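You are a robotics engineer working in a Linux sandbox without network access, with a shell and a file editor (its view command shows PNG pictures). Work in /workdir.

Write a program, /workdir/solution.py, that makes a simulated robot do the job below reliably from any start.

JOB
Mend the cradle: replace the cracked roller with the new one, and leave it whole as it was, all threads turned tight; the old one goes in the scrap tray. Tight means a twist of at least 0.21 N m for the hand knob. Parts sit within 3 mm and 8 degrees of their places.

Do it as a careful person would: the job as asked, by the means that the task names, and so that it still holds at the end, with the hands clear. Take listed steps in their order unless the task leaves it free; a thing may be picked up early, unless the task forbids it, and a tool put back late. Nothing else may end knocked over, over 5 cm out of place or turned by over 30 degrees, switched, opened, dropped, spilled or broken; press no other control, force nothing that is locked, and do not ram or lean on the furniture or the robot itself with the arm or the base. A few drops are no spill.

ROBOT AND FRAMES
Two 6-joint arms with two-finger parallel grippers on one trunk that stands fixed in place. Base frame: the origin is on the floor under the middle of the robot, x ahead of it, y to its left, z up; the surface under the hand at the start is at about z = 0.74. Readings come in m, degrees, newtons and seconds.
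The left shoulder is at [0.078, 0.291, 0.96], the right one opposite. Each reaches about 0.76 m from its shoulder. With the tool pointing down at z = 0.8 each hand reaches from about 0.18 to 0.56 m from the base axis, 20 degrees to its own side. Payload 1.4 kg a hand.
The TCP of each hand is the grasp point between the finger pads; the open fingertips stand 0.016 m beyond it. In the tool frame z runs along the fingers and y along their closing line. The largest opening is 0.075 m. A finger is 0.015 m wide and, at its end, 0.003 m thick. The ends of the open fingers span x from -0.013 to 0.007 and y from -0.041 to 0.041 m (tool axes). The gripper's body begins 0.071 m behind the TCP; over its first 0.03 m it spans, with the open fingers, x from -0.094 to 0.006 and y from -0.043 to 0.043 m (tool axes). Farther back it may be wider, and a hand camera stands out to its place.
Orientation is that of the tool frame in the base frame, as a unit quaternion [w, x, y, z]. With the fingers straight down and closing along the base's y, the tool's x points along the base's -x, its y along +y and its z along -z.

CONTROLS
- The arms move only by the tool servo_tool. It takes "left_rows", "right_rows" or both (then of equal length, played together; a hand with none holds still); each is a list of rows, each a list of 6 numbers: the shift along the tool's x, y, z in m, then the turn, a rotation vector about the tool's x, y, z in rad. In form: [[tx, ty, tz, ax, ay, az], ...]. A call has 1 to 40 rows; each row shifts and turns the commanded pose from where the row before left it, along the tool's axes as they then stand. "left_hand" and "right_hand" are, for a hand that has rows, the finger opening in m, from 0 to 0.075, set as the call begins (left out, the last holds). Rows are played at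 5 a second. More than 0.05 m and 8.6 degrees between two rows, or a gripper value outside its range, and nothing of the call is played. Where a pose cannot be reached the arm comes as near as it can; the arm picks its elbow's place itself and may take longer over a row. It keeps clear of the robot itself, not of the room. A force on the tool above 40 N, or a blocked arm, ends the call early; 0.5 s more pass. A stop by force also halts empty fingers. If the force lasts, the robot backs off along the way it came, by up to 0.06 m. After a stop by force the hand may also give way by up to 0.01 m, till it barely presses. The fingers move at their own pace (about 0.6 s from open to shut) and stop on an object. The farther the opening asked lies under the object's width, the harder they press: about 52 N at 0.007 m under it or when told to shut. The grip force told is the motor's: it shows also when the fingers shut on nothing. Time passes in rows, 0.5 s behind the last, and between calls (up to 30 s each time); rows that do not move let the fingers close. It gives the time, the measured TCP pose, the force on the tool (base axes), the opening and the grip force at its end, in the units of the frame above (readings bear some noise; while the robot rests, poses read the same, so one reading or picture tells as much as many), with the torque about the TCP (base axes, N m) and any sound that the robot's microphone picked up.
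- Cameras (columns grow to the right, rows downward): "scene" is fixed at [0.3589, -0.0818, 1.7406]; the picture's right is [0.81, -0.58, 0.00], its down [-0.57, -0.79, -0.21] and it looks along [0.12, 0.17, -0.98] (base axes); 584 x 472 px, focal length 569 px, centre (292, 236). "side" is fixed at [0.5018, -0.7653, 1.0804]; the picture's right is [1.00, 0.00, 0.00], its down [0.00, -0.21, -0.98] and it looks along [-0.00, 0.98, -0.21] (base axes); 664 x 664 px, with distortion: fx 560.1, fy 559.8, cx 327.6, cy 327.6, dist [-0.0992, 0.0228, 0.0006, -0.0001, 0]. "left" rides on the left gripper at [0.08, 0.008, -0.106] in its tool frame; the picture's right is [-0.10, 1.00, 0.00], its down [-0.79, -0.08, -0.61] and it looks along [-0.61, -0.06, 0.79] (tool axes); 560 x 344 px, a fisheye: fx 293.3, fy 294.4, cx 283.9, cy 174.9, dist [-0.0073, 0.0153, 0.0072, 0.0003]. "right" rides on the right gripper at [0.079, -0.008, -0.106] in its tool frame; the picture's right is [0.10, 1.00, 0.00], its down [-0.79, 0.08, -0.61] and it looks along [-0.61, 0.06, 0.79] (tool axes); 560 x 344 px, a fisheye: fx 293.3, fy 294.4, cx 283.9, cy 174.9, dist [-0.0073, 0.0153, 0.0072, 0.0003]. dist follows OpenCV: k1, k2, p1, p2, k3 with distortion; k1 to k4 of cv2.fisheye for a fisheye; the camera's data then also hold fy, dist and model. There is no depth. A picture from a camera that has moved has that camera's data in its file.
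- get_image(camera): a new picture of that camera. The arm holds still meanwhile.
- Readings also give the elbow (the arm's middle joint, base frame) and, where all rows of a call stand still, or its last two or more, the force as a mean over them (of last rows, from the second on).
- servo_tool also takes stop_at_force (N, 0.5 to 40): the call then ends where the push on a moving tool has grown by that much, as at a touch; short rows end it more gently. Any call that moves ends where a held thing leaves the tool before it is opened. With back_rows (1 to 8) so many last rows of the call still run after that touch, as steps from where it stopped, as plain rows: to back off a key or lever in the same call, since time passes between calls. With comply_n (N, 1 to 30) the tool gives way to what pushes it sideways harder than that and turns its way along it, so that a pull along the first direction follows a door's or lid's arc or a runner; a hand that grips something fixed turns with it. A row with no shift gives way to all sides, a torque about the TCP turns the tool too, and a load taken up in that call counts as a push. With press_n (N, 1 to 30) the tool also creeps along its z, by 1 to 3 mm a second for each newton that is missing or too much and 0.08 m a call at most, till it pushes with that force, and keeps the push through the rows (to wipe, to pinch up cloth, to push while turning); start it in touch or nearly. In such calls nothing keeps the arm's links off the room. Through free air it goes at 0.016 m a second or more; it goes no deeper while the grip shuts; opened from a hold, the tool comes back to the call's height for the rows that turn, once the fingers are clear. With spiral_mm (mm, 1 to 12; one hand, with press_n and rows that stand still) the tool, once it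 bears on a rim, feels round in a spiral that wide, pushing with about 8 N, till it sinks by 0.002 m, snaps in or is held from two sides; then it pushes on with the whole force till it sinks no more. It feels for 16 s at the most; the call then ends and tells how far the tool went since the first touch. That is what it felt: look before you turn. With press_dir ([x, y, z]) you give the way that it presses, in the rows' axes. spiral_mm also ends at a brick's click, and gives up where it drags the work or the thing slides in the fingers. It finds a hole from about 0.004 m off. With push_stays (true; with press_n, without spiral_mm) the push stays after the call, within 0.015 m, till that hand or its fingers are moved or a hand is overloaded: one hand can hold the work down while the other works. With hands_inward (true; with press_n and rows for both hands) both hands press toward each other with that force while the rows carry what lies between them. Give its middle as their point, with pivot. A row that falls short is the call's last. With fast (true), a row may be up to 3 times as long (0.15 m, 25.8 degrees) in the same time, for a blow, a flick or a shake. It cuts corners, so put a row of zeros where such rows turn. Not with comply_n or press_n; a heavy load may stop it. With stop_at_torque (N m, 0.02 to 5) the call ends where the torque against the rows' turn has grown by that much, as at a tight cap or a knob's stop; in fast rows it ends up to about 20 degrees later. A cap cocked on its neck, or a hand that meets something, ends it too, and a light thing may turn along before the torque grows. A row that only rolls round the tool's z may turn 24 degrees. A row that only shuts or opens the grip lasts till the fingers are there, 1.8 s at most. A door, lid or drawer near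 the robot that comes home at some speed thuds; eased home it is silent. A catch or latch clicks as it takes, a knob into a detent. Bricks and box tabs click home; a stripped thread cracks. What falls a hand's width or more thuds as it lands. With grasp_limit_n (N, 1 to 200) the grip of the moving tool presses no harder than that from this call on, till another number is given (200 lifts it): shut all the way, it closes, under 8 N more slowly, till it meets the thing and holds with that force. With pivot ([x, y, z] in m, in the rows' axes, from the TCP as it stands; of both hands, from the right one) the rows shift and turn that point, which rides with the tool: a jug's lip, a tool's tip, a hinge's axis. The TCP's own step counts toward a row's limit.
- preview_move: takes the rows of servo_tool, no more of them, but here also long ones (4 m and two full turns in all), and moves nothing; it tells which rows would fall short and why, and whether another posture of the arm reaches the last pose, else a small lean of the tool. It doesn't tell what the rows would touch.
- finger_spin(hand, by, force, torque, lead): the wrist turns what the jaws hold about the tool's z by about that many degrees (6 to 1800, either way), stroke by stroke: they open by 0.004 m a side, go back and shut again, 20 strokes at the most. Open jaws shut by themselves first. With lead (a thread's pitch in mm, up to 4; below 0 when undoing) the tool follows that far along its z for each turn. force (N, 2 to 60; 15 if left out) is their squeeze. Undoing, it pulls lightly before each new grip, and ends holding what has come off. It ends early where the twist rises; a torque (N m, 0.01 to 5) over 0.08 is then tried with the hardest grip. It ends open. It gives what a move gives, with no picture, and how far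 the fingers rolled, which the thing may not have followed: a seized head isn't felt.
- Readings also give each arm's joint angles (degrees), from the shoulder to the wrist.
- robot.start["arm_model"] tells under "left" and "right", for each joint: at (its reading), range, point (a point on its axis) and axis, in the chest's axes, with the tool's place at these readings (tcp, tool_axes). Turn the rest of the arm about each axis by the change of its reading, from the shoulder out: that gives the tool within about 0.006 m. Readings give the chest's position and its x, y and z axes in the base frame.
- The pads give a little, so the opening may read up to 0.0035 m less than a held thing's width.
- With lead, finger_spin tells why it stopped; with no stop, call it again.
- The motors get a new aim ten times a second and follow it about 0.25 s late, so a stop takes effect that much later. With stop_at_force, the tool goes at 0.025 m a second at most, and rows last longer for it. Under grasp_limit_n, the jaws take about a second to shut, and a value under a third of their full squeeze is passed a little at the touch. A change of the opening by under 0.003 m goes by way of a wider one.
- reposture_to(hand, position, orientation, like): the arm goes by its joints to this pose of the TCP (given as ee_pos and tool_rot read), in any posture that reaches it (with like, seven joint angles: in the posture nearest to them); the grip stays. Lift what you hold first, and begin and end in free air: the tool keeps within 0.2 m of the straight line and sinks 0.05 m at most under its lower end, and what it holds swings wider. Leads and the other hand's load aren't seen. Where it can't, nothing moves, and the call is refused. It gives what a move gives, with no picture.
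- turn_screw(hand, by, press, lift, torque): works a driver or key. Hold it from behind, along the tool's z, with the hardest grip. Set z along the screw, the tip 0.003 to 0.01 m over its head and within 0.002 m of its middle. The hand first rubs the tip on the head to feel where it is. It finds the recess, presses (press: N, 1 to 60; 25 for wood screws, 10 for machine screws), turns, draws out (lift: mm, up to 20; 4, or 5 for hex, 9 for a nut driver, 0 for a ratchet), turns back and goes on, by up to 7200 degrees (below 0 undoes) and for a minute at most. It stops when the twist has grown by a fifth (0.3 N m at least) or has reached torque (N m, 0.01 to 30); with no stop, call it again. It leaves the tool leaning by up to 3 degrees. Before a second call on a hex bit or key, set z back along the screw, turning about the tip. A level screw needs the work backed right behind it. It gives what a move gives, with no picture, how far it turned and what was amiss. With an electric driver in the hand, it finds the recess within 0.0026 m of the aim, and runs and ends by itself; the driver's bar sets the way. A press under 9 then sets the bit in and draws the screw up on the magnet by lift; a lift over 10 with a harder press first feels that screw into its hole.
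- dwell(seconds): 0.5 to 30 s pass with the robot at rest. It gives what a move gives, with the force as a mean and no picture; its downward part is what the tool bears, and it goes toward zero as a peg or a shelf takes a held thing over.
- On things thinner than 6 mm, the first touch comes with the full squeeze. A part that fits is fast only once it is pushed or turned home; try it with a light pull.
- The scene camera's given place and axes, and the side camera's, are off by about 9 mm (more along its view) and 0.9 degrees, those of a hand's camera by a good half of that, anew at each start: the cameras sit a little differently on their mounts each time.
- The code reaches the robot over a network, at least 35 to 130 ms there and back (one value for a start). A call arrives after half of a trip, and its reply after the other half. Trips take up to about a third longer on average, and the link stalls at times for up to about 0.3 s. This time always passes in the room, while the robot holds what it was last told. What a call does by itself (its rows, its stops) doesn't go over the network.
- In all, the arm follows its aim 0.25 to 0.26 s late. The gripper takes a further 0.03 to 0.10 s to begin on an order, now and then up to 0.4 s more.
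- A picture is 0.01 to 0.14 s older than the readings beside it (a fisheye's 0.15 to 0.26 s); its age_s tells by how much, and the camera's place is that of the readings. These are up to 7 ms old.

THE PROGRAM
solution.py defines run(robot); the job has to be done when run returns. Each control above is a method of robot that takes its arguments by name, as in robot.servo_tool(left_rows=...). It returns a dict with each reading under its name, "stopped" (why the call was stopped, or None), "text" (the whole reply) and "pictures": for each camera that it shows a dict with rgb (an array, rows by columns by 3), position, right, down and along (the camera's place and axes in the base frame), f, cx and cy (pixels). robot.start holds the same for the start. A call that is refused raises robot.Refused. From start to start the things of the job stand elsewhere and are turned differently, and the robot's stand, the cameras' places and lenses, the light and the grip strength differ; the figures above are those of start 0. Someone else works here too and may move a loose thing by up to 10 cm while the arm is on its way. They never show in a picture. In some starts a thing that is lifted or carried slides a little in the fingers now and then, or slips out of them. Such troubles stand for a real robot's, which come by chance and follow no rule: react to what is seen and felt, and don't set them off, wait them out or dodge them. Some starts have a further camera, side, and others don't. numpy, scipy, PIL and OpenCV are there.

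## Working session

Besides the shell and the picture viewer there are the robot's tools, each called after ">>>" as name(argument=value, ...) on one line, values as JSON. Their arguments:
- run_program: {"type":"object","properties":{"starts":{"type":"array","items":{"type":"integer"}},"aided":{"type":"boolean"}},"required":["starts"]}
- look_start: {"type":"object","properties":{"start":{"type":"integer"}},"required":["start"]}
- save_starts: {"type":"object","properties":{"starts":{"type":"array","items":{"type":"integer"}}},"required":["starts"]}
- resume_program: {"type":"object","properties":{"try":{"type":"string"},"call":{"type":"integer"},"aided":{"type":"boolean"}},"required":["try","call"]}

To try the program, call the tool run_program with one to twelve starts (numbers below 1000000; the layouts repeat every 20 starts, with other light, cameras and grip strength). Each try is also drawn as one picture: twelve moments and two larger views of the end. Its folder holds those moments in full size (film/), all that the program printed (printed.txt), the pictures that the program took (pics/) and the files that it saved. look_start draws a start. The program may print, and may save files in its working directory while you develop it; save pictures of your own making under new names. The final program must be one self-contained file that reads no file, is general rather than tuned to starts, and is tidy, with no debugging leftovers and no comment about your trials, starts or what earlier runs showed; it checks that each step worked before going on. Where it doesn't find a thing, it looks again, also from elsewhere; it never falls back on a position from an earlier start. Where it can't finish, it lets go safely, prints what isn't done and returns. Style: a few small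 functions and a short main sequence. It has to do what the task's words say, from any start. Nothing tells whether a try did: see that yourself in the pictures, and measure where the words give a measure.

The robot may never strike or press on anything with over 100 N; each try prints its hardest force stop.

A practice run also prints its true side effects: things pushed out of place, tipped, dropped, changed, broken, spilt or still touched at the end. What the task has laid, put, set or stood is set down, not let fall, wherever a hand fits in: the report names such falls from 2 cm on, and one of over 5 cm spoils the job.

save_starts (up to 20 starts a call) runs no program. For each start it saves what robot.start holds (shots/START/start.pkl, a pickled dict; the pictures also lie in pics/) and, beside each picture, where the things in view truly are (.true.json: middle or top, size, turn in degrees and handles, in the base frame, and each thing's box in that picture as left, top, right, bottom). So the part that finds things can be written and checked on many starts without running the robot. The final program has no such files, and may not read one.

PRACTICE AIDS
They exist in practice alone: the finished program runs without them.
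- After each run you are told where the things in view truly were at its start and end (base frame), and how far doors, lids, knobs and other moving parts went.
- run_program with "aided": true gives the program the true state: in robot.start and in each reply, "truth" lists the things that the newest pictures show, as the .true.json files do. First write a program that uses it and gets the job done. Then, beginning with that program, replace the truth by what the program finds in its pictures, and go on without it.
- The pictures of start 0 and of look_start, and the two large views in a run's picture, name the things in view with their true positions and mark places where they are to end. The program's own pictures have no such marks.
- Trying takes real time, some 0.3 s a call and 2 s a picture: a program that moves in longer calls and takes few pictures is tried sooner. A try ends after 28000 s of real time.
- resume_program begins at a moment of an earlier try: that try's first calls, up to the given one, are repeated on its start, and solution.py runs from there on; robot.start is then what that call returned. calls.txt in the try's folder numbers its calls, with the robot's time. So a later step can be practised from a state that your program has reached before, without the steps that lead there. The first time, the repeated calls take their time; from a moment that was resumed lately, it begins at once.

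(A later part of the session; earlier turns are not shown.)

```bash
cd /workdir/dev && cat moves.py knobs.py job.py
```

```text
# ------------------------------------------------------------------ getting about

def ladder(arm, q, top):
    """The postures straight above q, up to a height."""
    T = arm.true.forward(q)
    return [q] + arm.postures([shift(z=z) @ T for z in np.arange(top - T[2, 3], 0.003, -0.025)[::-1]], q)


def bowed(arm, start, end, inward):
    """The postures from one to another, with the tool drawn in towards the shoulder on the way."""
    across = np.linspace(start, end, 9)
    tools, bow = arm.true.forward(across), inward * np.sin(np.linspace(0, np.pi, 9))[:, None]
    tools[:, :2, 3] -= unit(tools[:, :2, 3] - arm.true.points[0, :2]) * bow
    return arm.true.solve(tools, across, beyond=0.03)[0][::2] if inward else across[::8]


def travel(bench, arm, T, chain=None, **options):
    """Bring the tool to the pose T: up, across as low as is safe, and down."""
    for other in bench.arms:
        if other is not arm and not chain:
            park(bench, other)
    goal, margin, ways = (chain or arm.true).solve(T)[0], 0.03 if bench.hands else 0.06, []
    hull = np.vstack([hand_hull(OPEN)] + [corners(placed(load.at, load.parts)) for load in bench.held(arm)])
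    for level in np.arange(min(arm.pose[2, 3], T[2, 3]), 1.08, 0.012):
        up, down = ladder(arm, arm.q, level), ladder(arm, goal, level)
        for inward in (0, 0.05, 0.1, 0.15, 0.2):
            across = bowed(arm, up[-1], down[-1], inward)
            q = ndimage.zoom(across, (25 / len(across), 1), order=1)
            gap = min(bench.clearance(arm, q, hull).min(), apply(arm.true.forward(q), hull)[..., 2].min() - TABLE, margin)
            ways.append((level + inward / 4 + 2000 * (margin - gap) ** 2, [*up[1:], *across, *down[::-1], *[goal] * 3]))
            ways[-1] += (level, inward, gap)  #D
        if min(way[0] for way in ways) < level + 0.012:
            break
    say("   travel", arm.side, np.array(min(ways, key=lambda way: way[0])[2:]) * 1000, T[:3, 3] * 1000)  #D
    arm.follow(min(ways, key=lambda way: way[0])[1], **options)
    say("      arrived", err(arm.pose, T)) if bench.held(arm) else 0  #D


def park(bench, arm):
    """Fold an arm to its side, out of the other's way and out of the scene camera's view."""
    if not arm.parked:
        shoulder = arm.told.points[0]
        T = shift(*shoulder[:2], 1.02) @ yawed(80 * np.sign(shoulder[1])) @ shift(0.22) @ pointing(0)
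        travel(bench, arm, T, arm.told)
        arm.parked = True


def viewpoint(bench, arm, point, back, extra=0, yaw=0, lean=0):
    """A tool pose from which the hand's camera sees a point, tilted no more than the reach asks for."""
    target = shift(*point)
    tools = np.array([target @ pointing(arm.true.azimuth(target), tilt + extra, lean) @ yawed(yaw * share) @ shift(z=-back)
                      for share in (1, 0.6, 0.3) for tilt in [*range(0, 60, 3), *range(-3, -40, -3)]])
    tools[:, 2, 3] = tools[:, 2, 3].clip(TABLE + 0.15)
    q, ok = arm.true.solve(tools)
    ok &= (q[:, 2] > 0.5) & (bench.clearance(arm, q, hand_hull(OPEN)) > 0.04)
    return tools[np.argmax(ok)] if ok.any() else None


def calibrate(bench, arm):
    """Learn how the arm really stands, from up to six pictures of the cradle; tells whether the arm is of use."""
    arm.true, cradle, shots = Chain(bench.robot.start, arm.side), bench.cradle.at, []
    for x, *way in ((0, 0.13, 5, 0, 0), (0, 0.1, 0, 0, -15), (0.06, 0.11, 0, 45, 0), (-0.05, 0.08, 10, 70, 0),
                    (0, 0.1, 25, 0, 15), (-0.05, 0.09, 10, -70, 0), (0.05, 0.14, 15, -40, 10), (0, 0.16, 15, 35, -10)):
        T = viewpoint(bench, arm, apply(cradle, [x, 0, DECK]), *way)
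        if T is not None and len(shots) < 6:
            travel(bench, arm, T)
            shots.append((hand_picture(arm), arm.posture))
    if len(shots) < 4:
        return False
    arm.mount = find_mount(arm, [shot for shot, _ in shots])
    model, sightings, worst = bench.model(bench.cradle), [], np.inf
    for shot, q in shots:
        view, expected = hand_view(arm, shot, arm.true.forward(q)), cradle
        if not sightings:
            expected = spot(view, model, heading(cradle[:, 0]) + np.arange(-12, 13, 4), around(cradle, 0.08))[0][1]
        found = fit(view, expected, model, (0.02, 0.02, 0.02, 5, 5, 5), span=45)
        say("   cal %.2f" % found.share(), err(found.pose, cradle))  #D
        globals()["shot"](view, found)  #D
        if found.share() > 0.55:
            sightings.append((q, cradle @ inverse(found.pose) @ arm.true.forward(q)))
            worst = fit_joints(arm, sightings)
    if worst > 6 and len(sightings) > 4:
        worst = fit_joints(arm, min(combinations(sightings, len(sightings) - 1), key=lambda some: fit_joints(arm, some)))
    say("calib", arm.side, len(sightings), round(worst, 1), np.degrees(arm.true.rest - arm.told.rest), arm.true.base[:3, 3] * 1000)  #D
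    if len(sightings) < 4 or worst > 12:
        arm.true = Chain(bench.robot.start, arm.side)
        raise Trouble(f"the {arm.side} hand's pictures of the cradle do not agree")
    return True


def seek(bench, thing, lost):
    """Look for a lost thing with the hands' cameras: over where it was last, then all round."""
    outlooks = [(arm, apply(shift(*arm.true.points[0, :2], TABLE) @ yawed(angle), [reach, 0, 0]))
                for arm in bench.hands or bench.arms for reach in (0.35, 0.55) for angle in (0, -35, 35, -70, 70)]
    if thing.at is not None:
        last = np.r_[thing.at[:2, 3], TABLE]
        outlooks = sorted(outlooks + [(arm, last) for arm in bench.hands], key=lambda outlook: np.linalg.norm(outlook[1] - last))
    for arm, point in outlooks:
        T = viewpoint(bench, arm, point, 0.2)
        if T is not None:
            travel(bench, arm, T, opening=OPEN)
            view = hand_view(arm, hand_picture(arm), arm.pose)
            view.hiding += bench.leaflet + [bench.trunk] + bench.solids(lost + [bench.tray])
            bench.find(view, thing, 0.4, lost)
            if thing not in lost:
                return
    raise Trouble(f"the {thing.name} is nowhere to be seen")


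def inspect(bench, thing):
    """Look from close by at a thing that has fallen onto the cradle, where it may lie aslant."""
    for arm in sorted(bench.hands, key=lambda arm: np.linalg.norm(thing.at[:3, 3] - arm.true.points[0])):
        T = viewpoint(bench, arm, thing.at[:3, 3], 0.08)
        if T is not None:
            travel(bench, arm, T, opening=OPEN)
            return bench.look(arm, thing, span=45)


# ------------------------------------------------------------------ taking, laying and fitting things

def reach_for(bench, arm, thing, grasp):
    """Bring the open fingers round a thing, looking at it on the way."""
    travel(bench, arm, thing.pose @ grasp @ shift(z=-0.06), opening=thing.opening)
    bench.look(arm, thing, span=45)
    arm.land(thing.pose @ grasp @ shift(z=-0.028), within=0.004)
    bench.look(arm, thing)
    arm.land(thing.pose @ grasp, tries=3)


def take(bench, arm, thing, grasp):
    say("take", thing.name, arm.side, grasp[:3, 3] * 1000, "tool z", (thing.pose @ grasp)[:3, 2], versus(bench, thing))  #D
    reach_for(bench, arm, thing, grasp)
    grasp = grasp @ shift(*(inverse(thing.pose @ grasp) @ arm.pose)[:3, 3] * [1, 0, 1])
    arm.grip(0)
    say("   width", arm.width, versus(bench, thing))  #D
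    check_grip(arm, thing)
    thing.at, thing.holder = inverse(grasp), arm
    lifted = shift(z=0.035) @ arm.pose
    arm.rise(0.035, step=0.005)
    say("   risen", err(arm.pose, lifted))  #D
    arm.land(lifted, within=0.004, lever=0.1, tries=3)
    bench.look(arm)
    say("   lifted", versus(bench, thing))  #D


def let_go(arm, thing):
    arm.release(thing.opening)
    arm.follow(arm.line(arm.pose @ shift(z=-0.035)))


def best_turn(bench, thing, goals):
    """The goal, turned in a way that makes no difference to the thing, that suits the hand that holds it best."""
    goals = goals[:, None] @ thing.turns
    return best_of(strain(bench, thing.holder, goals @ inverse(thing.at), thing.opening), f"put the {thing.name} there")


def set_down(bench, thing, *places):
    """Lower a held thing onto a place right under it or, if it comes to rest too high there, onto the next. Let go,
    and see that it stays."""
    arm = thing.holder
    for place in places:
        arm.land(shift(z=0.012) @ place @ inverse(thing.at), within=0.004, tries=2)
        arm.settle(0.03)
        check_grip(arm, thing)
        height = thing.pose[2, 3] - place[2, 3]
        if height < 0.003:
            break
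    if height > 0.015:
        raise Trouble(f"something is in the way under the {thing.name}")
    thing.at, thing.holder = upright(thing.pose, place[2, 3]), None
    let_go(arm, thing)
    say("   laid", thing.name, "dz %.1f" % (height * 1000), versus(bench, thing))  #D
    bench.look(arm, thing, span=24)


def lay(bench, thing, place):
    travel(bench, thing.holder, shift(z=0.03) @ place @ inverse(thing.at))
    thing.holder.still()
    set_down(bench, thing, place)


def lay_aside(bench, thing):
    """Lay a held thing on the free place that suits its hand best."""
    places, costs = free_places(bench, thing)
    places = places[:, None] @ thing.turns[::3]
    costs = costs[:, None] + strain(bench, thing.holder, places @ inverse(thing.at), thing.opening)
    lay(bench, thing, places[best_of(costs, f"put the {thing.name} aside")])


def clear_away(bench, thing):
    """Lift a thing off the cradle, if that is where it lies, and lay it on the table."""
    if not thing.on_table:
        arm, grasp, _ = plan_aside(bench, thing)
        take(bench, arm, thing, grasp)
        lay_aside(bench, thing)


def bring_near(bench, thing, goals):
    """Move a thing to a free place from which some hand can take it to one of the goals."""
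    picks, puts = pick_costs(bench, thing, thing.pose, bench.hands), put_costs(bench, thing, goals, bench.hands)
    hand, grasp = best_of(picks, f"reach the {thing.name}")
    take(bench, bench.hands[hand], thing, thing.grasps[grasp])
    places, costs = free_places(bench, thing)
    ways = np.transpose(np.unravel_index(np.argsort(puts + thing.awkward, axis=None)[:20], puts.shape))
    costs = costs + np.min([puts[hand, grasp] + strain(bench, bench.hands[hand], places @ thing.grasps[grasp], thing.opening)
                            for hand, grasp in ways], axis=0)
    best = np.argsort(costs)[:300]
    places = places[best, None] @ thing.turns[::3]
    costs = costs[best, None] + strain(bench, thing.holder, places @ inverse(thing.at), thing.opening)
    lay(bench, thing, places[best_of(costs, f"bring the {thing.name} nearer")])


def carry_costs(bench, thing, goals):
    return pick_costs(bench, thing, thing.pose, bench.hands) + put_costs(bench, thing, goals, bench.hands)


def fetch(bench, thing, goals):
    """Take a thing so that the same hand can bring it to one of the goals."""
    costs = carry_costs(bench, thing, goals)
    if not np.isfinite(costs).any():
        bring_near(bench, thing, goals)
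        costs = carry_costs(bench, thing, goals)
    hand, grasp = best_of(costs, f"carry the {thing.name} to its place")
    take(bench, bench.hands[hand], thing, thing.grasps[grasp])


def hover(bench, thing, turn):
    """Bring a held thing, by sight, to just short of going into its seat."""
    arm, (clear, mouth), lever = thing.holder, thing.heights, np.linalg.norm(thing.feet[0])

    def over_seat(height):
        return shift(z=height) @ bench.seat(thing) @ turn @ inverse(thing.at)

    travel(bench, arm, over_seat(clear + 0.02))
    for height, within, span in ((clear + 0.008, 0.003, 30), (clear, 0.002, 15), (mouth, 0.001, 15)):
        bench.look(arm, bench.cradle, span)
        arm.land(over_seat(height), within, lever, tries=6)
    say("   above", err(thing.pose, bench.seat(thing) @ turn), "true", in_cradle(bench, thing))  #D


def insert(bench, thing, turn):
    """Fit a held roller or frame into its seat in the cradle."""
    arm = thing.holder
    for _ in range(5):
        hover(bench, thing, turn)
        for lower in (lambda: arm.settle(0.03), arm.feel_for_hole):
            lower()
            bench.look(arm, bench.cradle)
            heights = (apply(thing.pose, thing.feet) - apply(bench.seat(thing) @ turn, thing.feet))[:, 2]
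            say("   down", heights * 1000, "true", in_cradle(bench, thing))  #D
            if heights.max() < 0.008:
                return
        arm.rise(0.025)
    raise Trouble(f"the {thing.name} does not go into its place")

# ------------------------------------------------------------------ the hand knobs

def arc(arm, axis, tilt, start, end, step, rise=0.0):
    """The postures that take the fingers round a knob from one heading to another."""
    shares = np.linspace(0, 1, int(np.ceil(abs(end - start) / step)) + 1)[1:]
    return arm.postures([shift(z=rise * s) @ axis @ knob_grasps([start + (end - start) * s], [tilt])[0] for s in shares])


def knob_axis(knob):
    return shift(*knob.pose[:3, 3])


def swing(knob, strokes, start, end):
    """Open the fingers and take them round the knob to the start of a stroke."""
    arm, over = strokes.arm, shift(z=0.012) @ knob_axis(knob)
    arm.grip(knob.opening)
    arm.follow(arc(arm, over, strokes.tilt, start, start + (end - start) / 100, strokes.step)
               + arc(arm, over, strokes.tilt, start, end, strokes.step), pace=20)
    arm.still()
    arm.land(knob_axis(knob) @ knob_grasps([end], [strokes.tilt])[0], within=0.003, tries=3)


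def engage(bench, knob, strokes, end):
    """Bring the open fingers round a knob on its stud, at this end of the strokes."""
    middle = (strokes.low + strokes.high) / 2
    reach_for(bench, strokes.arm, knob, inverse(knob.pose) @ knob_axis(knob) @ knob_grasps([middle], [strokes.tilt])[0])
    swing(knob, strokes, middle, end)


def unscrew(bench, knob):
    """Turn a knob off its stud and lay it on the table."""
    if knob.holder is not bench.cradle:
        return clear_away(bench, knob)
    strokes = plan_strokes(bench, knob)
    arm, span, grasp = strokes.arm, strokes.high - strokes.low, knob_grasps([0], [strokes.tilt])[0]
    engage(bench, knob, strokes, strokes.low)
    for _ in range(int(10 * 360 / span)):
        rise = PITCH * span / 360 * (knob.at[2, 3] < DECK + THREAD)
        arm.grip(0)
        arm.follow(arc(arm, knob_axis(knob), strokes.tilt, strokes.low, strokes.high, strokes.step, rise), pace=20)
        check_grip(arm, knob)
        knob.at = shift(z=rise) @ knob.at
        say("   stroke", arm.width, err(arm.pose, knob_axis(knob) @ knob_grasps([strokes.high], [strokes.tilt])[0]), "true", in_cradle(bench, knob))  #D
        if knob.at[2, 3] > DECK + THREAD - PITCH / 4 and arm.pull((knob_axis(knob) @ grasp)[2, 3]):
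            knob.at, knob.holder = inverse(grasp), arm
            bench.look(arm)
            return lay_aside(bench, knob)
        swing(knob, strokes, strokes.high, strokes.low)
    raise Trouble("a hand knob does not come off")


def start_thread(bench, knob):
    """Set a knob on its stud and turn it, till it holds against a light pull. How far it is from the camera is
    the least sure, so it is tried nearer and farther."""
    if knob.holder is bench.cradle:
        return
    strokes = plan_strokes(bench, knob)
    arm, grasps = strokes.arm, knob_grasps(range(0, 360, 15), [strokes.tilt])
    if strain(bench, arm, knob.pose @ grasps, knob.opening).min() > 8:
        bring_near(bench, knob, bench.seat(knob)[None])
    take(bench, arm, knob, grasps[best_of(strain(bench, arm, knob.pose @ grasps, knob.opening), "reach the hand knob")])
    outward = arm.true.azimuth(bench.seat(knob))
    start = np.clip(outward, strokes.low + 30, strokes.high)
    for farther in (0.0007, 0.003, -0.0015, 0.0007, 0.005, -0.004):
        hover(bench, knob, yawed(outward - heading(bench.cradle.at[:, 0])) @ shift(farther)
              @ yawed(start - outward + 90 - heading(inverse(knob.at)[:, 1])))
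        arm.settle(0.023)
        axis = shift(*bench.seat(knob)[:3, 3] + THREAD * UP)
        say("   down", (knob.pose - axis)[:3, 3] * 1000, "true", in_cradle(bench, knob))  #D
        arm.follow(arc(arm, axis, strokes.tilt, start, strokes.low, 8, -0.002))
        say("   turned", "true", in_cradle(bench, knob))  #D
        if not arm.pull((axis @ grasps[0])[2, 3]):
            bench.fitted(knob)
            return let_go(arm, knob)
    raise Trouble("a hand knob does not go onto its stud")


def tighten(bench, knob):
    """Turn a knob down its stud: in long strokes, then in short steps, and in very short ones once the twist grows,
    till it is well past what the job asks for."""
    strokes = plan_strokes(bench, knob)
    arm, now, turned, twists = strokes.arm, strokes.high, 0, [0.08] * 3
    engage(bench, knob, strokes, now)
    while turned < 9 * 360:
        if now < strokes.low + 3:
            swing(knob, strokes, now, strokes.high)
            now = strokes.high
        if arm.opening:
            arm.grip(0)
        step = 4 if twists[-1] > np.median(twists) + 0.1 else 60 if knob.at[2, 3] > DECK + PITCH else 18
        step = min(step, now - strokes.low)
        arm.follow(arc(arm, knob_axis(knob), strokes.tilt, now, now - step, 8, -PITCH * step / 360))
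        check_grip(arm, knob)
        now, turned, knob.at = now - step, turned + step, shift(z=max(-PITCH * step / 360, DECK - knob.at[2, 3])) @ knob.at
        twists.append(arm.twist)
        say("   stroke %.0f now %.0f lag %.1f twist %.2f" % (step, now, (heading(arm.pose[:, 1]) - now) % 180 - 90, arm.twist), arm.width, "true", in_cradle(bench, knob), versus(bench, bench.cradle))  #D
        if twists[-1] > np.median(twists) + 0.33:
            say("   tight", turned, np.array(twists[-12:]), np.median(twists), "true", in_cradle(bench, knob))  #D
            if knob.at[2, 3] > DECK + 2 * PITCH:
                raise Trouble("a hand knob jams on its stud")
            return let_go(arm, knob)
    raise Trouble("a hand knob does not get tight")

# ------------------------------------------------------------------ the job

def get_ready(bench):
    """Find the things and calibrate the arms that can get at the cradle."""
    bench.survey()
    hands = [arm for arm in bench.arms if np.linalg.norm((bench.cradle.at[:3, 3] - arm.told.points[0])[:2]) < 0.66]
    bench.hands = [arm for arm in hands if calibrate(bench, arm)]
    if not bench.hands:
        raise Trouble("the cradle is out of reach")
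    bench.tray_first = bench.tray.at


def room_from_trunk(bench, places):
    """How far a roller that is lowered to these places stays from the trunk."""
    return apply(inverse(bench.trunk.at) @ places, bench.old.feet)[..., 0].min(-1) - SLAB.box[1, 0]


def draw_tray_out(bench):
    """If the tray stands under the trunk, draw it a little way out by its rim."""
    tray, first = bench.tray, bench.tray_first
    way = (apply(first, [0, 0.043 * np.sign(first[0, 1]), 0]) - tray.at[:3, 3]) * [1, 1, 0]
    if room_from_trunk(bench, tray.at) < 0.012 and 0.015 < np.linalg.norm(way) < 0.05:
        hand, grasp = best_of(pick_costs(bench, tray, tray.at, bench.hands), "reach the scrap tray")
        arm = bench.hands[hand]
        reach_for(bench, arm, tray, tray.grasps[grasp])
        arm.grip(0.01)
        arm.follow(arm.line(shift(*way) @ arm.pose, 0.005))
        tray.at = shift(*way) @ tray.at
        let_go(arm, tray)
        bench.survey()


def lay_out(bench):
    """Keep a place free for the frame. If the new roller can only be had by an awkward grasp, lay it where it can
    be taken well."""
    clear_away(bench, bench.new)
    bench.kept = grown(under(placed(plan_aside(bench, bench.frame)[2], bench.frame.parts)), 0.02)
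    goals = shift(z=0.02) @ bench.seat(bench.new)[None]
    say("   direct %.1f" % carry_costs(bench, bench.new, goals).min())  #D
    if carry_costs(bench, bench.new, goals).min() > 5:
        bring_near(bench, bench.new, goals)


def in_tray(bench):
    old = inverse(bench.tray.at) @ bench.old.pose
    return (abs(old[:2, 3]) < 0.04).all() and abs(old[1, 1]) > 0.8


def scrap_old_roller(bench):
    old = bench.old
    if in_tray(bench):
        return
    spots = np.array([shift(x, y, old.height + 0.004) for x, y in [(0, 0), *circle(0.011, 4)]])
    room = room_from_trunk(bench, bench.tray.at @ spots)
    goals = spots[room >= min(0.025, room.max())]
    fetch(bench, old, bench.tray.at @ goals)
    index, turn = best_turn(bench, old, bench.tray.at @ goals)
    travel(bench, old.holder, shift(z=0.06) @ bench.tray.at @ goals[index] @ old.turns[turn] @ inverse(old.at))
    bench.look(old.holder, bench.tray, span=45)
    set_down(bench, old, *(bench.tray.at @ spot @ old.turns[turn] for spot in (goals[index], spots[0])))
    if not in_tray(bench):
        raise Trouble("the cracked roller is not in the tray")


def put_back(bench, thing):
    """Fit the new roller or the frame into the cradle."""
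    fetch(bench, thing, bench.seat(thing)[None])
    arm = thing.holder
    insert(bench, thing, thing.turns[best_turn(bench, thing, bench.seat(thing)[None])[1]])
    bench.fitted(thing)
    let_go(arm, thing)
    say("   put", in_cradle(bench, thing))  #D


def look_over(bench):
    """With the hands clear, see that the cradle is whole and that the cracked roller still lies in the tray."""
    bench.survey()
    if not in_tray(bench):
        scrap_old_roller(bench)
        bench.survey()


def free_hand(bench, arm):
    """Get a hand empty and clear. What has slipped out is lost; what does not follow a pull sits in the cradle."""
    for load in bench.held(arm):
        if not load.width[0] < arm.width < load.width[1]:
            load.pass_to(None)
        elif not arm.pull():
            bench.fitted(load)
    if not bench.held(arm) and arm.opening < 0.02:
        arm.release(min(OPEN, arm.width + 0.014))
    arm.rise(0.03)
    for load in bench.held(arm):
        lay_aside(bench, load)


def attempt(bench, step, *arguments, tries=5):
    """Do a step; after trouble, free the hands, look at the table anew and do it again. Tells whether it got done."""
    for count in range(tries):
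        try:
            say("STEP", step.__name__)  #D
            if count:
                for arm in bench.arms:
                    if not arm.parked:
                        free_hand(bench, arm)
                bench.survey()
            step(bench, *arguments)
            return True
        except (Trouble, bench.robot.Refused) as trouble:
            say("TROUBLE", trouble)  #D
            print("Trouble:", trouble)
    return False


def give_up(bench):
    """Put down what the hands hold, if need be where they are, and get them clear."""
    for arm in bench.arms:
        if not arm.parked:
            with suppress(Trouble, bench.robot.Refused):
                free_hand(bench, arm)
            with suppress(Trouble, bench.robot.Refused):
                for load in bench.held(arm):
                    arm.settle(0.3)
                    load.pass_to(None)
                    let_go(arm, load)
                park(bench, arm)


def job(robot):
    bench = Bench(robot)
    first, second = bench.knobs
    steps = {"find the cradle and its parts": (get_ready,),
             "make the scrap tray ready": (draw_tray_out,),
             "lay the new roller ready": (lay_out,),
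             "unscrew the first knob": (unscrew, first),
             "unscrew the second knob": (unscrew, second),
             "lift the frame off": (clear_away, bench.frame),
             "lay the cracked roller in the scrap tray": (scrap_old_roller,),
             "put the new roller in": (put_back, bench.new),
             "put the frame back": (put_back, bench.frame),
             "set the second knob on": (start_thread, second),
             "set the first knob on": (start_thread, first),
             "tighten the first knob": (tighten, first),
             "tighten the second knob": (tighten, second),
             "look the work over": (look_over,)}
    for done, step in enumerate(steps.values()):
        if not attempt(bench, *step):
            give_up(bench)
            print("Not done:", "; ".join(list(steps)[done:]))
            return
    print("The cradle is mended.")
```

```bash
cd /workdir/dev && cat things.py top.py eye.py bench.py
```

```text
# ------------------------------------------------------------------ the things

TABLE = 0.74
AXLE, RIM, DECK, STUD = 0.0425, 0.052, 0.058, 0.071    # heights in the cradle: rollers, body, frame, studs
SLOTS, STUDS, TABS = (-0.056, 0.0, 0.056), (-0.102, 0.102), (-0.074, 0.074)
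PITCH, THREAD = 0.00125, 0.007                          # of the studs; the length that a knob runs on
ROLLS = (0, -15, 15, -30, 30, -42, 42, -54, 54)        # of the hand about a roller's axis
SPOOL, FINGERS = Spool(), (Finger(1), Finger(-1))
PALM = Prism([rectangle(0.06, 0.06) - [0.052, 0]], -0.2, -0.06)
LOBES = Prism([circle(0.0144 + 0.0014 * np.cos(np.arange(36) * np.pi / 3), 36)], 0.0053, 0.0158, spacing=0.0015)
HUB = Prism([circle(0.0078, 24)], 0, 0.0053)
PLATE = Prism([rectangle(0.114, 0.08), rectangle(0.0858, 0.0613)[::-1]], 0, 0.006, top_only=True)
WINDOW = Prism([rectangle(0.0858, 0.0613)[::-1]], 0, 0.006, top_only=True)
TAB = Prism([rectangle(0.018, 0.012)], -0.004, 0.004)
WALLS = Prism([rectangle(0.112, 0.0798), rectangle(0.092, 0.0605)[::-1]], 0, RIM, top_only=True)
PIN = Prism([circle(0.004, 8)], RIM, STUD)
TRAY = Prism([rectangle(0.055, 0.095)], 0.012, 0.035)
CARD = Prism([rectangle(0.24, 0.15) + [0, 0.15]], -0.15, 0)
SLAB = Prism([rectangle(0.16, 0.42)], -0.06, 0, spacing=0.01)
BODY = [Part(Prism([rectangle(0.165, 0.425)], 0.785, 0.9), np.eye(4))] + [     # what the robot keeps its hands out of
    Part(Prism([rectangle(0.065, 0.065)], 0.9, 1.0), shift(0.078, y)) for y in (-0.291, 0.291)]


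@dataclass(eq=False)
class Thing:
    """A thing, and its pose `at` in the frame of its holder: the cradle, an arm or (None) the room."""
    name: str
    parts: list
    height: float               # of its origin, when it lies on the table
    doubt: tuple                # how far from its expected pose a hand's camera may find it
    grasps: np.ndarray = None   # tool poses in its frame, and how awkward each is
    awkward: object = 0.0
    opening: float = OPEN       # of the fingers round it, and on it
    width: tuple = None
    turns: np.ndarray = None    # the turns that leave it the same
    feet: tuple = None          # the points that go into the cradle, and their heights over their seats
    heights: tuple = None       # when it is clear of the cradle, and just short of going in
    guesses: list = ()          # other poses to try where it does not fit a picture
    at: np.ndarray = None
    holder: object = None

    @property
    def on_table(self):
        return self.pose[2, 3] < TABLE + self.height + 0.012

    @property
    def pose(self):
        return self.at if self.holder is None else self.holder.pose @ self.at

    def pass_to(self, holder):
        self.at, self.holder = self.pose if holder is None else inverse(holder.pose) @ self.pose, holder


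def fingers(width, paint=None):
    return [Part(finger, shift(y=finger.side * width / 2), paint, solid=not paint) for finger in FINGERS]


def pinch(height, towards, tilt):
    """The tool pose whose pads meet at this height over the origin."""
    return shift(z=height) @ pointing(towards, tilt) @ shift(0.001, 0, -0.008)


def knob_grasps(headings, tilts):
    return np.array([pinch(0.0135, towards, tilt) for tilt in tilts for towards in headings])


def rolled(degrees):
    return pose(turn=(0, np.radians(degrees), 0))


def roller(name, paint):
    ways = np.array(list(product(ROLLS, (0, -0.012, 0.012, -0.025, 0.025), (-90, 90), (0, -18, -9, 15, 25, 35, 44, 49, 54))))
    grasps = [shift(y=y) @ rolled(roll) @ pinch(0.003 if abs(roll) > 30 else -0.002, towards, tilt)
              for roll, y, towards, tilt in ways]
    turns = [yawed(end) @ rolled(roll) for end in (0, 180) for roll in range(-90, 91, 6)]
    return Thing(name, [Part(SPOOL, np.eye(4), paint, (0.0003, 0.001, 0, 0, 0, 0.2))], SPOOL.end,
                 (0.012, 0.012, 0.006, 6, 0, 6), np.array(grasps), (ways[:, 0] / 40) ** 2 + (ways[:, 1] / 0.02) ** 2,
                 0.046, (0.022, 0.043), np.array(turns), ((0, -0.07, 0), (0, 0.07, 0)), (0.04, 0.019),
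                 [pose((0, 0, z), (np.radians(pitch), 0, 0)) for z in (0, -0.012, 0.012) for pitch in range(-26, 27, 13)])


def keeper_frame():
    grasps = [shift(y=y) @ pinch(0.0225, towards, tilt) for y in TABS for towards in (0, 180) for tilt in range(0, 41, 8)]
    parts = [Part(PLATE, np.eye(4), "any")] + [Part(TAB, pose((0, y, 0.018), (np.pi / 2, 0, 0)), "any") for y in TABS]
    return Thing("keeper frame", parts, 0, (0.006, 0.006, 0.002, 0.5, 0.5, 3), np.array(grasps), 0, 0.022,
                 (0.004, 0.011), np.eye(4)[None], [(x, 0, 0) for x in STUDS], (0.029, 0.025),
                 [shift(*xy) for xy in circle(0.009, 8)])


def hand_knob():
    parts = [Part(LOBES, np.eye(4), "dark", (0, 0, 0, 0, 0, 20)), Part(HUB, np.eye(4), "dark")]
    return Thing("hand knob", parts, 0, (0.01, 0.01, 0.001, 0, 0, 0), knob_grasps(range(0, 360, 15), range(0, 46, 5)),
                 0, 0.058, (0.024, 0.034), np.array([yawed(angle) for angle in range(0, 360, 10)]),
                 ((0.01, 0, 0), (-0.01, 0, 0)), (0.021, 0.018))


def scrap_tray():
    grasps = [shift(y=y) @ pinch(0.027, towards, tilt) for y in (-0.091, 0.091) for towards in (0, 180) for tilt in (0, 15)]
    return Thing("scrap tray", [Part(TRAY, np.eye(4), "red", solid=False)], 0, (0.015, 0.015, 0.002, 0.5, 0.5, 6), np.array(grasps), 0, 0.035)


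def hand_hull(width):
    """Points on the edges of the hand, its camera and the wrist, in the tool's frame."""
    lines = [[(0.01, 0, -0.11), (0.098, 0, -0.118), (0.098, 0, -0.095), (0.07, 0, -0.095)]]
    for side in (1, -1):
        inner, outer = side * width / 2, side * max(width / 2 + 0.032, 0.055)
        lines += [[(-0.065, inner, -0.056), (-0.007, inner, 0.016), (0.006, inner + side * 0.003, 0.016),
                   (0.008, inner + side * 0.006, -0.014), (0.01, inner + side * 0.032, -0.056), (0.01, outer, -0.1),
                   (0.035, side * 0.035, -0.12), (0.035, side * 0.035, -0.25)],
                  [(0.01, outer, -0.056), (-0.094, outer, -0.056), (-0.094, 0, -0.056), (-0.094, outer, -0.1),
                   (-0.06, side * 0.04, -0.25)],
                  [(0.098, side * 0.02, -0.095), (0.07, side * 0.02, -0.095)]]
    return np.vstack([p for line in lines for p in (line, along_edges(np.array(line), 0.025)[0])])


def distance(parts, points):
    """How far each set of points stays from the boxes of the parts."""
    gap = np.full(points.shape[:-2], np.inf)
    for part in parts:
        local = apply(inverse(part.at), points)
        gap = np.minimum(gap, np.maximum(part.shape.box[0] - local, local - part.shape.box[1]).max(-1).min(-1))
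    return gap


def corners(parts):
    """Points along the underside of these parts."""
    rims = [(part, np.array(list(product(*part.shape.box.T)))[[0, 2, 6, 4, 0]]) for part in parts]
    return np.vstack([apply(part.at, points) for part, rim in rims for points in (rim, along_edges(rim, 0.03)[0])])

# ------------------------------------------------------------------ the table from above

CELL, CORNER = 0.004, np.array([0.0, -1.0])
GRID = np.dstack([*(np.mgrid[:260, :450] * CELL + CORNER[:, None, None]), np.zeros((260, 450))])


def cells(points):
    index = np.round((points[..., :2] - CORNER) / CELL).astype(int).clip(0, np.array(GRID.shape[:2]) - 1)
    return index[..., 0], index[..., 1]


def from_above(view, image, z):
    """An image of the view laid on the grid at the height z; NaN outside the picture and where it is hidden."""
    laid = view.sample(image.astype(np.float32), apply(inverse(view.pose), GRID + z * UP))
    for part in view.hiding:
        seen, back = ~np.isnan(laid), inverse(part.at)
        hidden = hides(part.shape, apply(back, GRID[seen] + z * UP), (back @ view.pose)[:3, 3])
        laid[seen] = np.where(hidden, np.nan, laid[seen])
    return laid


def grown(mask, radius):
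    return ndimage.distance_transform_edt(~mask) * CELL <= radius if mask.any() else mask


def around(T, radius):
    return np.linalg.norm((GRID - T[:3, 3])[..., :2], axis=2) < radius


def under(parts, points=GRID):
    """Which of the points lie under the boxes of upright parts."""
    local = [(apply(inverse(part.at), points)[..., :2], part.shape.box[:, :2]) for part in parts]
    return sum((((xy >= box[0]) & (xy <= box[1])).all(-1) for xy, box in local), np.zeros(points.shape[:-1], bool))


def template(parts, paint, patch):
    """The cells that parts fill with this paint, counted against those next to them. "any" is their edge."""
    inside = np.any([under([part], patch) & part.shape.holds(apply(inverse(part.at), patch) * [1, 1, 0])
                     for part in parts if part.paint == paint], axis=0)
    if paint == "any":
        inside = grown(inside, CELL) & grown(~inside, CELL)
    fringe = grown(inside, 0.012) & ~inside
    return inside / inside.sum() - fringe / fringe.sum()


def search(maps, parts, headings, allowed):
    """For each heading, the allowed place where parts best match the maps of their paints: (score, pose), best first."""
    reach = int(np.hypot(*corners(parts)[:, :2].T).max() / CELL) + 5
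    patch, found = np.dstack([*np.mgrid[-reach:reach + 1, -reach:reach + 1] * CELL, np.zeros((2 * reach + 1,) * 2)]), []
    for angle in headings:
        score = allowed * np.mean([cv2.filter2D(image, -1, template(placed(yawed(angle), parts), paint, patch))
                                   for paint, image in maps.items()], axis=0)
        index = np.unravel_index(np.argmax(score), score.shape)
        found.append((score[index], shift(*GRID[index] + TABLE * UP) @ yawed(angle)))
    return sorted(found, key=lambda match: -match[0])


def spot(view, parts, headings, allowed=True, unknown=True):
    """Search a picture for a model that stands on the table, by its colours if it has any."""
    marks = [part for part in parts if part.paint in ("green", "brown", "red")] or parts[:1]
    z = TABLE + marks[0].at[2, 3] + marks[0].shape.box[:, 2].mean()
    maps = {paint: np.nan_to_num(from_above(view, view.mask(paint), z), nan=0.3) * unknown
            for paint in {part.paint for part in marks}}
    return search(maps, marks, headings, allowed)


def bare_table(view, footprints):
    """The cells of the plain surface round things that stand on the table, and a little way past the picture's edge."""
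    ring = grown(footprints, 0.06) & ~grown(footprints, 0.02)
    shade = view.sample(view.channels["light"], apply(inverse(view.pose), GRID + TABLE * UP))
    plain = (from_above(view, view.mask("any"), TABLE) < 0.5) & (shade > 0.55 * np.nanpercentile(shade[ring], 70))
    past, nearest = ndimage.distance_transform_edt(grown(np.isnan(shade), 0.008), return_indices=True)
    labels = ndimage.label(~grown(~plain[tuple(nearest)] | (past * CELL > 0.07), 0.012))[0]
    touching = np.bincount(labels[ring], minlength=labels.max() + 1) > 30
    return grown(touching[labels] & (labels > 0), 0.012)


def find_leaflet(view, bare, known):
    """The leaning leaflet as an obstacle: it begins where the bare table ends in front of its green pictures."""
    green = np.where(known, np.nan, from_above(view, view.mask("green"), TABLE + 0.072))
    pictures = ndimage.binary_opening(green > 0.5)
    if not pictures.any():
        return []
    covered = np.where(np.isnan(from_above(view, view.mask("green"), TABLE)) | known, 0.5, ~bare)
    parts = [Part(Prism([rectangle(0.21, 0.04)], 0, 1), shift(y=0.04), "print")] + [
        Part(Prism([rectangle(0.035, 0.03)], 0, 1), shift(x, 0.036), "green") for x in (0, 0.135)]
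    foot = search({"print": covered, "green": np.nan_to_num(green, nan=0.1)}, parts,
                  heading(GRID[pictures].mean(0)) + np.arange(-150, -29, 3), grown(pictures, 0.2))[0][1]
    return [Part(CARD, foot @ pose(turn=(np.radians(65), 0, 0)))]


# ------------------------------------------------------------------ the cameras

def picture(robot, camera):
    return robot.get_image(camera=camera)["pictures"][camera]


def hand_picture(arm):
    arm.still()
    return picture(arm.robot, arm.side)


def hand_view(arm, shot, tool):
    """The view of a hand's camera, with the tool at this pose."""
    view = View(shot)
    view.pose, view.hiding = tool @ inverse(arm.mount), placed(tool, fingers(arm.width) + [Part(PALM, np.eye(4))])
    return view


def find_mount(arm, shots):
    """The tool's pose in its camera's frame, from the fingers: they alone stay dark in all the pictures."""
    view = View({**shots[-1], "rgb": np.max([shot["rgb"] for shot in shots], axis=0)})
    doubt = (0.005, 0.005, 0.005, 0.35, 0.35, 0.35)
    return inverse(view.pose) @ fit(view, arm.reading, fingers(arm.width, "dark"), doubt, span=18).pose


def fit_joints(arm, sightings):
    """Set the joints' offsets and the arm's base so that each posture gives the tool pose that was seen in it;
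    returns the worst miss that is left."""
    postures, tools = (np.array(x) for x in zip(*sightings))
    scale = np.r_[[0.05] * 6, 0.02, 0.02, 0.005]

    def misses(x):
        arm.true.rest, arm.true.base = arm.told.rest + (x * scale)[:6], shift(*(x * scale)[6:])
        return arm.true.linearise(tools, postures)[0] / np.repeat([0.0007, 0.004], 3)

    best = optimize.least_squares(lambda x: np.r_[misses(x).ravel(), x], np.zeros(9), loss="soft_l1", f_scale=2)
    return abs(misses(best.x)).max()


def sight(view, expected, parts, doubt, guesses=(), span=0):
    """The best fit of a model; where it is poor, the guesses are tried too. A lone knob's lobes may stand anyhow."""
    def best(T):
        return max((fit(view, T, [replace(part, at=part.at @ yawed(phase)) for part in parts], doubt, span)
                    for phase in ((0, 20, 40) if parts[0].shape is LOBES else (0,))), key=Fit.share)

    first = best(expected)
    others = [best(expected @ guess) for guess in guesses if first.share() < 0.8]
    return max([first, *others], key=lambda found: found.share() + 0.08 * (found is first))


def check_grip(arm, thing):
    if not thing.width[0] < arm.width < thing.width[1]:
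        raise Trouble(f"the fingers are not on the {thing.name}")


def track(view, arm, load):
    """Correct the pose of a thing in the fingers, where it may have slid or swivelled. Of a knob, only a shift
    across the line of sight shows clearly."""
    check_grip(arm, load)
    axes, doubt, slides = np.eye(4), (0.003, 0.0007, 0.003, 2, 4, 1), [
        pose((x, 0, z), (0, np.radians(angle), 0))
        for x, z, angle in product((0, -0.008, 0.008), (0, 0.006), (0, -8, 8, -16, 16, -26, 26))]
    if load.parts[0].shape is LOBES:
        axes, doubt, slides = shift(z=0.012) @ rolled(-34), (0.003, 0.0007, 0.0003, 0.5, 0.5, 0.5), ()
    found = sight(view, arm.pose @ axes, placed(inverse(axes) @ load.at, load.parts), doubt, slides)
    say("   hand", load.name, "%.2f" % found.share(), sum(found.seen), err(inverse(arm.pose) @ found.pose @ inverse(axes), np.eye(4)))  #D
    shot(view, found)  #D
    if found.share() < 0.3:
        raise Trouble(f"the {load.name} has slid in the fingers")
    load.at = inverse(arm.pose) @ found.pose @ inverse(axes) @ load.at

# ------------------------------------------------------------------ the bench: what lies where

class Bench:
    """The arms and the things. Poses are in the frame of the scene camera, to which the arms are calibrated."""

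    def __init__(self, robot):
        self.robot = robot
        self.arms, self.hands = [Arm(robot, side) for side in ("left", "right")], []
        self.cradle = Thing("cradle", [Part(WALLS, np.eye(4), "any")] + [Part(PIN, shift(x)) for x in STUDS], 0,
                            (0.004, 0.004, 0.002, 0.5, 0.5, 1.5))
        self.tray, self.old, self.new = scrap_tray(), roller("cracked roller", "brown"), roller("new roller", "green")
        self.sound = [roller("roller", "green") for _ in SLOTS[1:]]
        self.frame, self.knobs = keeper_frame(), [hand_knob() for _ in STUDS]
        self.things = [self.cradle, self.tray, self.old, self.new, *self.sound, self.frame, *self.knobs]
        self.assemble(0)
        self.trunk, self.leaflet = Part(SLAB, shift(z=0.85)), []
        self.bare, self.kept, self.tray_first = np.zeros(GRID.shape[:2], bool), False, None

    def assemble(self, slot):
        """Set each part's seat in the cradle, with the cracked roller in this slot."""
        rollers = self.sound[:slot] + [self.old] + self.sound[slot:]
        self.seats = {self.frame: shift(z=RIM), **{knob: shift(x, 0, DECK) for knob, x in zip(self.knobs, STUDS)},
                      **{thing: shift(x, 0, AXLE) for thing, x in zip(rollers, SLOTS)}}
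        for thing, seat in self.seats.items():
            thing.at, thing.holder = seat, self.cradle
        self.seats[self.new] = self.seats[self.old]

    def seat(self, thing):
        return self.cradle.pose @ self.seats[thing]

    def fitted(self, thing):
        """Note that a thing has gone into its seat or, a knob, onto the start of its thread."""
        thing.at, thing.holder = shift(z=THREAD * (thing in self.knobs)) @ self.seats[thing], self.cradle

    def held(self, holder):
        return [thing for thing in self.things if thing.holder is holder]

    def model(self, thing):
        """A thing's parts with those of all that it holds. Of the shut cradle's own edges only the window's are clear."""
        parts = thing.parts + [part for other in self.held(thing) for part in placed(other.at, other.parts)]
        if self.frame.holder is not thing:
            return parts
        return [replace(part, paint=None) if part.paint == "any" else part for part in parts] + [
            Part(WINDOW, self.frame.at, "light", (0.0005, 0.0005, 0, 0, 0, 0.3), solid=False)]

    def solids(self, but=()):
        """The parts of all that has been found and that no hand holds, where they are."""
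        return [part for thing in self.held(None) if thing.at is not None for other in [thing, *self.held(thing)]
                if thing not in but and other not in but for part in placed(other.pose, other.parts)]

    def clearance(self, arm, q, points):
        """How far points that ride with the tool stay from obstacles, in each posture. The robot goes by its
        readings when it keeps clear of itself."""
        return np.minimum(distance(self.solids() + self.leaflet + [self.trunk], apply(arm.true.forward(q), points)),
                          distance(BODY, apply(arm.told.forward(q), points)))

    def levels(self, thing, lost):
        """Where a lost thing may lie: its height, the cells for its middle, and the cells that show nothing else like it."""
        unknown = ~grown(under(self.solids(lost + [self.frame, self.tray])), 0.006)
        yield thing.height, unknown, unknown
        if thing.at is not None and thing in self.seats and self.cradle not in lost:
            alike = [part for part in self.solids(lost) if part.paint == thing.parts[0].paint != "any"]
            yield RIM + 0.005, under(placed(self.cradle.at, self.cradle.parts)), ~under(alike)

    def find(self, view, thing, radius, lost):
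        """Search a picture for a lost thing, within a radius of where it was last."""
        near, headings, matches = True, np.arange(0, 180, 6), []
        if thing.at is not None:
            near, headings = around(thing.at, radius), heading(thing.at[:, 0]) + headings - 90
        elif thing is self.cradle:
            self.assemble(max(range(3), key=lambda slot: self.assemble(slot) or spot(view, self.model(thing), headings)[0][0]))
        for height, allowed, unknown in self.levels(thing, lost):
            model = placed(shift(z=height), self.model(thing))
            for score, place in spot(view, model, headings[:1] if thing in self.knobs else headings, near & allowed, unknown)[:4]:
                if score > 0.15:
                    found = fit(view, place, model, (0.006, 0.006, 0, 0, 0, 4), reaches=(6, 4, 3, 2, 2))
                    matches.append((score + found.share(), found.pose @ shift(z=height)))
        score, place = max(matches, key=lambda match: match[0], default=(0, None))
        say("   find", thing.name, radius, "%.2f" % score, *([] if place is None else ["z %.0f" % (place[2, 3] * 1000 - 740), versus(self, thing, place)]))  #D
        if score > (1.35 if thing in self.knobs else 0.95):
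            thing.at = place
            lost.remove(thing)

    def survey(self):
        """Find all loose things: from above, with the arms out of the way, and what is hidden there from the hands."""
        for arm in self.arms:
            park(self, arm)
        view, lost = View(picture(self.robot, "scene")), self.held(None)
        self.trunk.at = max((fit(view, shift(x, 0, 0.85), [Part(SLAB, np.eye(4), "dark")], (0.01, 0, 0, 0, 0, 1))
                             for x in (0, -0.015, 0.015)), key=lambda found: found.share() - 10 * abs(found.pose[0, 3])).pose
        view.hiding = self.leaflet + placed(shift(x=0.008), [self.trunk])
        for radius, thing in product((0.03, 0.4), self.held(None)):
            if thing in lost:
                self.find(view, thing, radius, lost)
        known, seeds = grown(under(self.solids(lost)), 0.025), under(self.solids(lost + self.things[2:]))
        if seeds.any():
            self.bare = bare_table(view, seeds) | self.bare & known
            self.leaflet = self.leaflet or find_leaflet(view, self.bare, known)
        while lost:
            seek(self, lost[0], lost)
        for thing in self.held(None):
            if not thing.on_table:
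                inspect(self, thing)

    def look(self, arm, thing=None, span=15):
        """Correct, by the arm's camera, the pose of what its hand holds and that of a thing in view."""
        view = hand_view(arm, hand_picture(arm), arm.pose)
        hand = view.hiding
        for load in self.held(arm):
            view.hiding = hand + self.solids()
            track(view, arm, load)
            hand = hand + placed(load.pose, load.parts)
        if thing:
            thing = thing.holder or thing
            view.hiding = hand + self.solids(but=[thing])
            expected = thing.at if thing.height else upright(thing.at, thing.at[2, 3])
            found = sight(view, expected, self.model(thing), thing.doubt, thing.guesses, span)
            say("   look", thing.name, "%.2f" % found.share(), sum(found.seen), err(found.pose, thing.at))  #D
            shot(view, found)  #D
            if found.share() < 0.45:
                raise Trouble(f"the {thing.name} is not where it was")
            thing.at = found.pose
```

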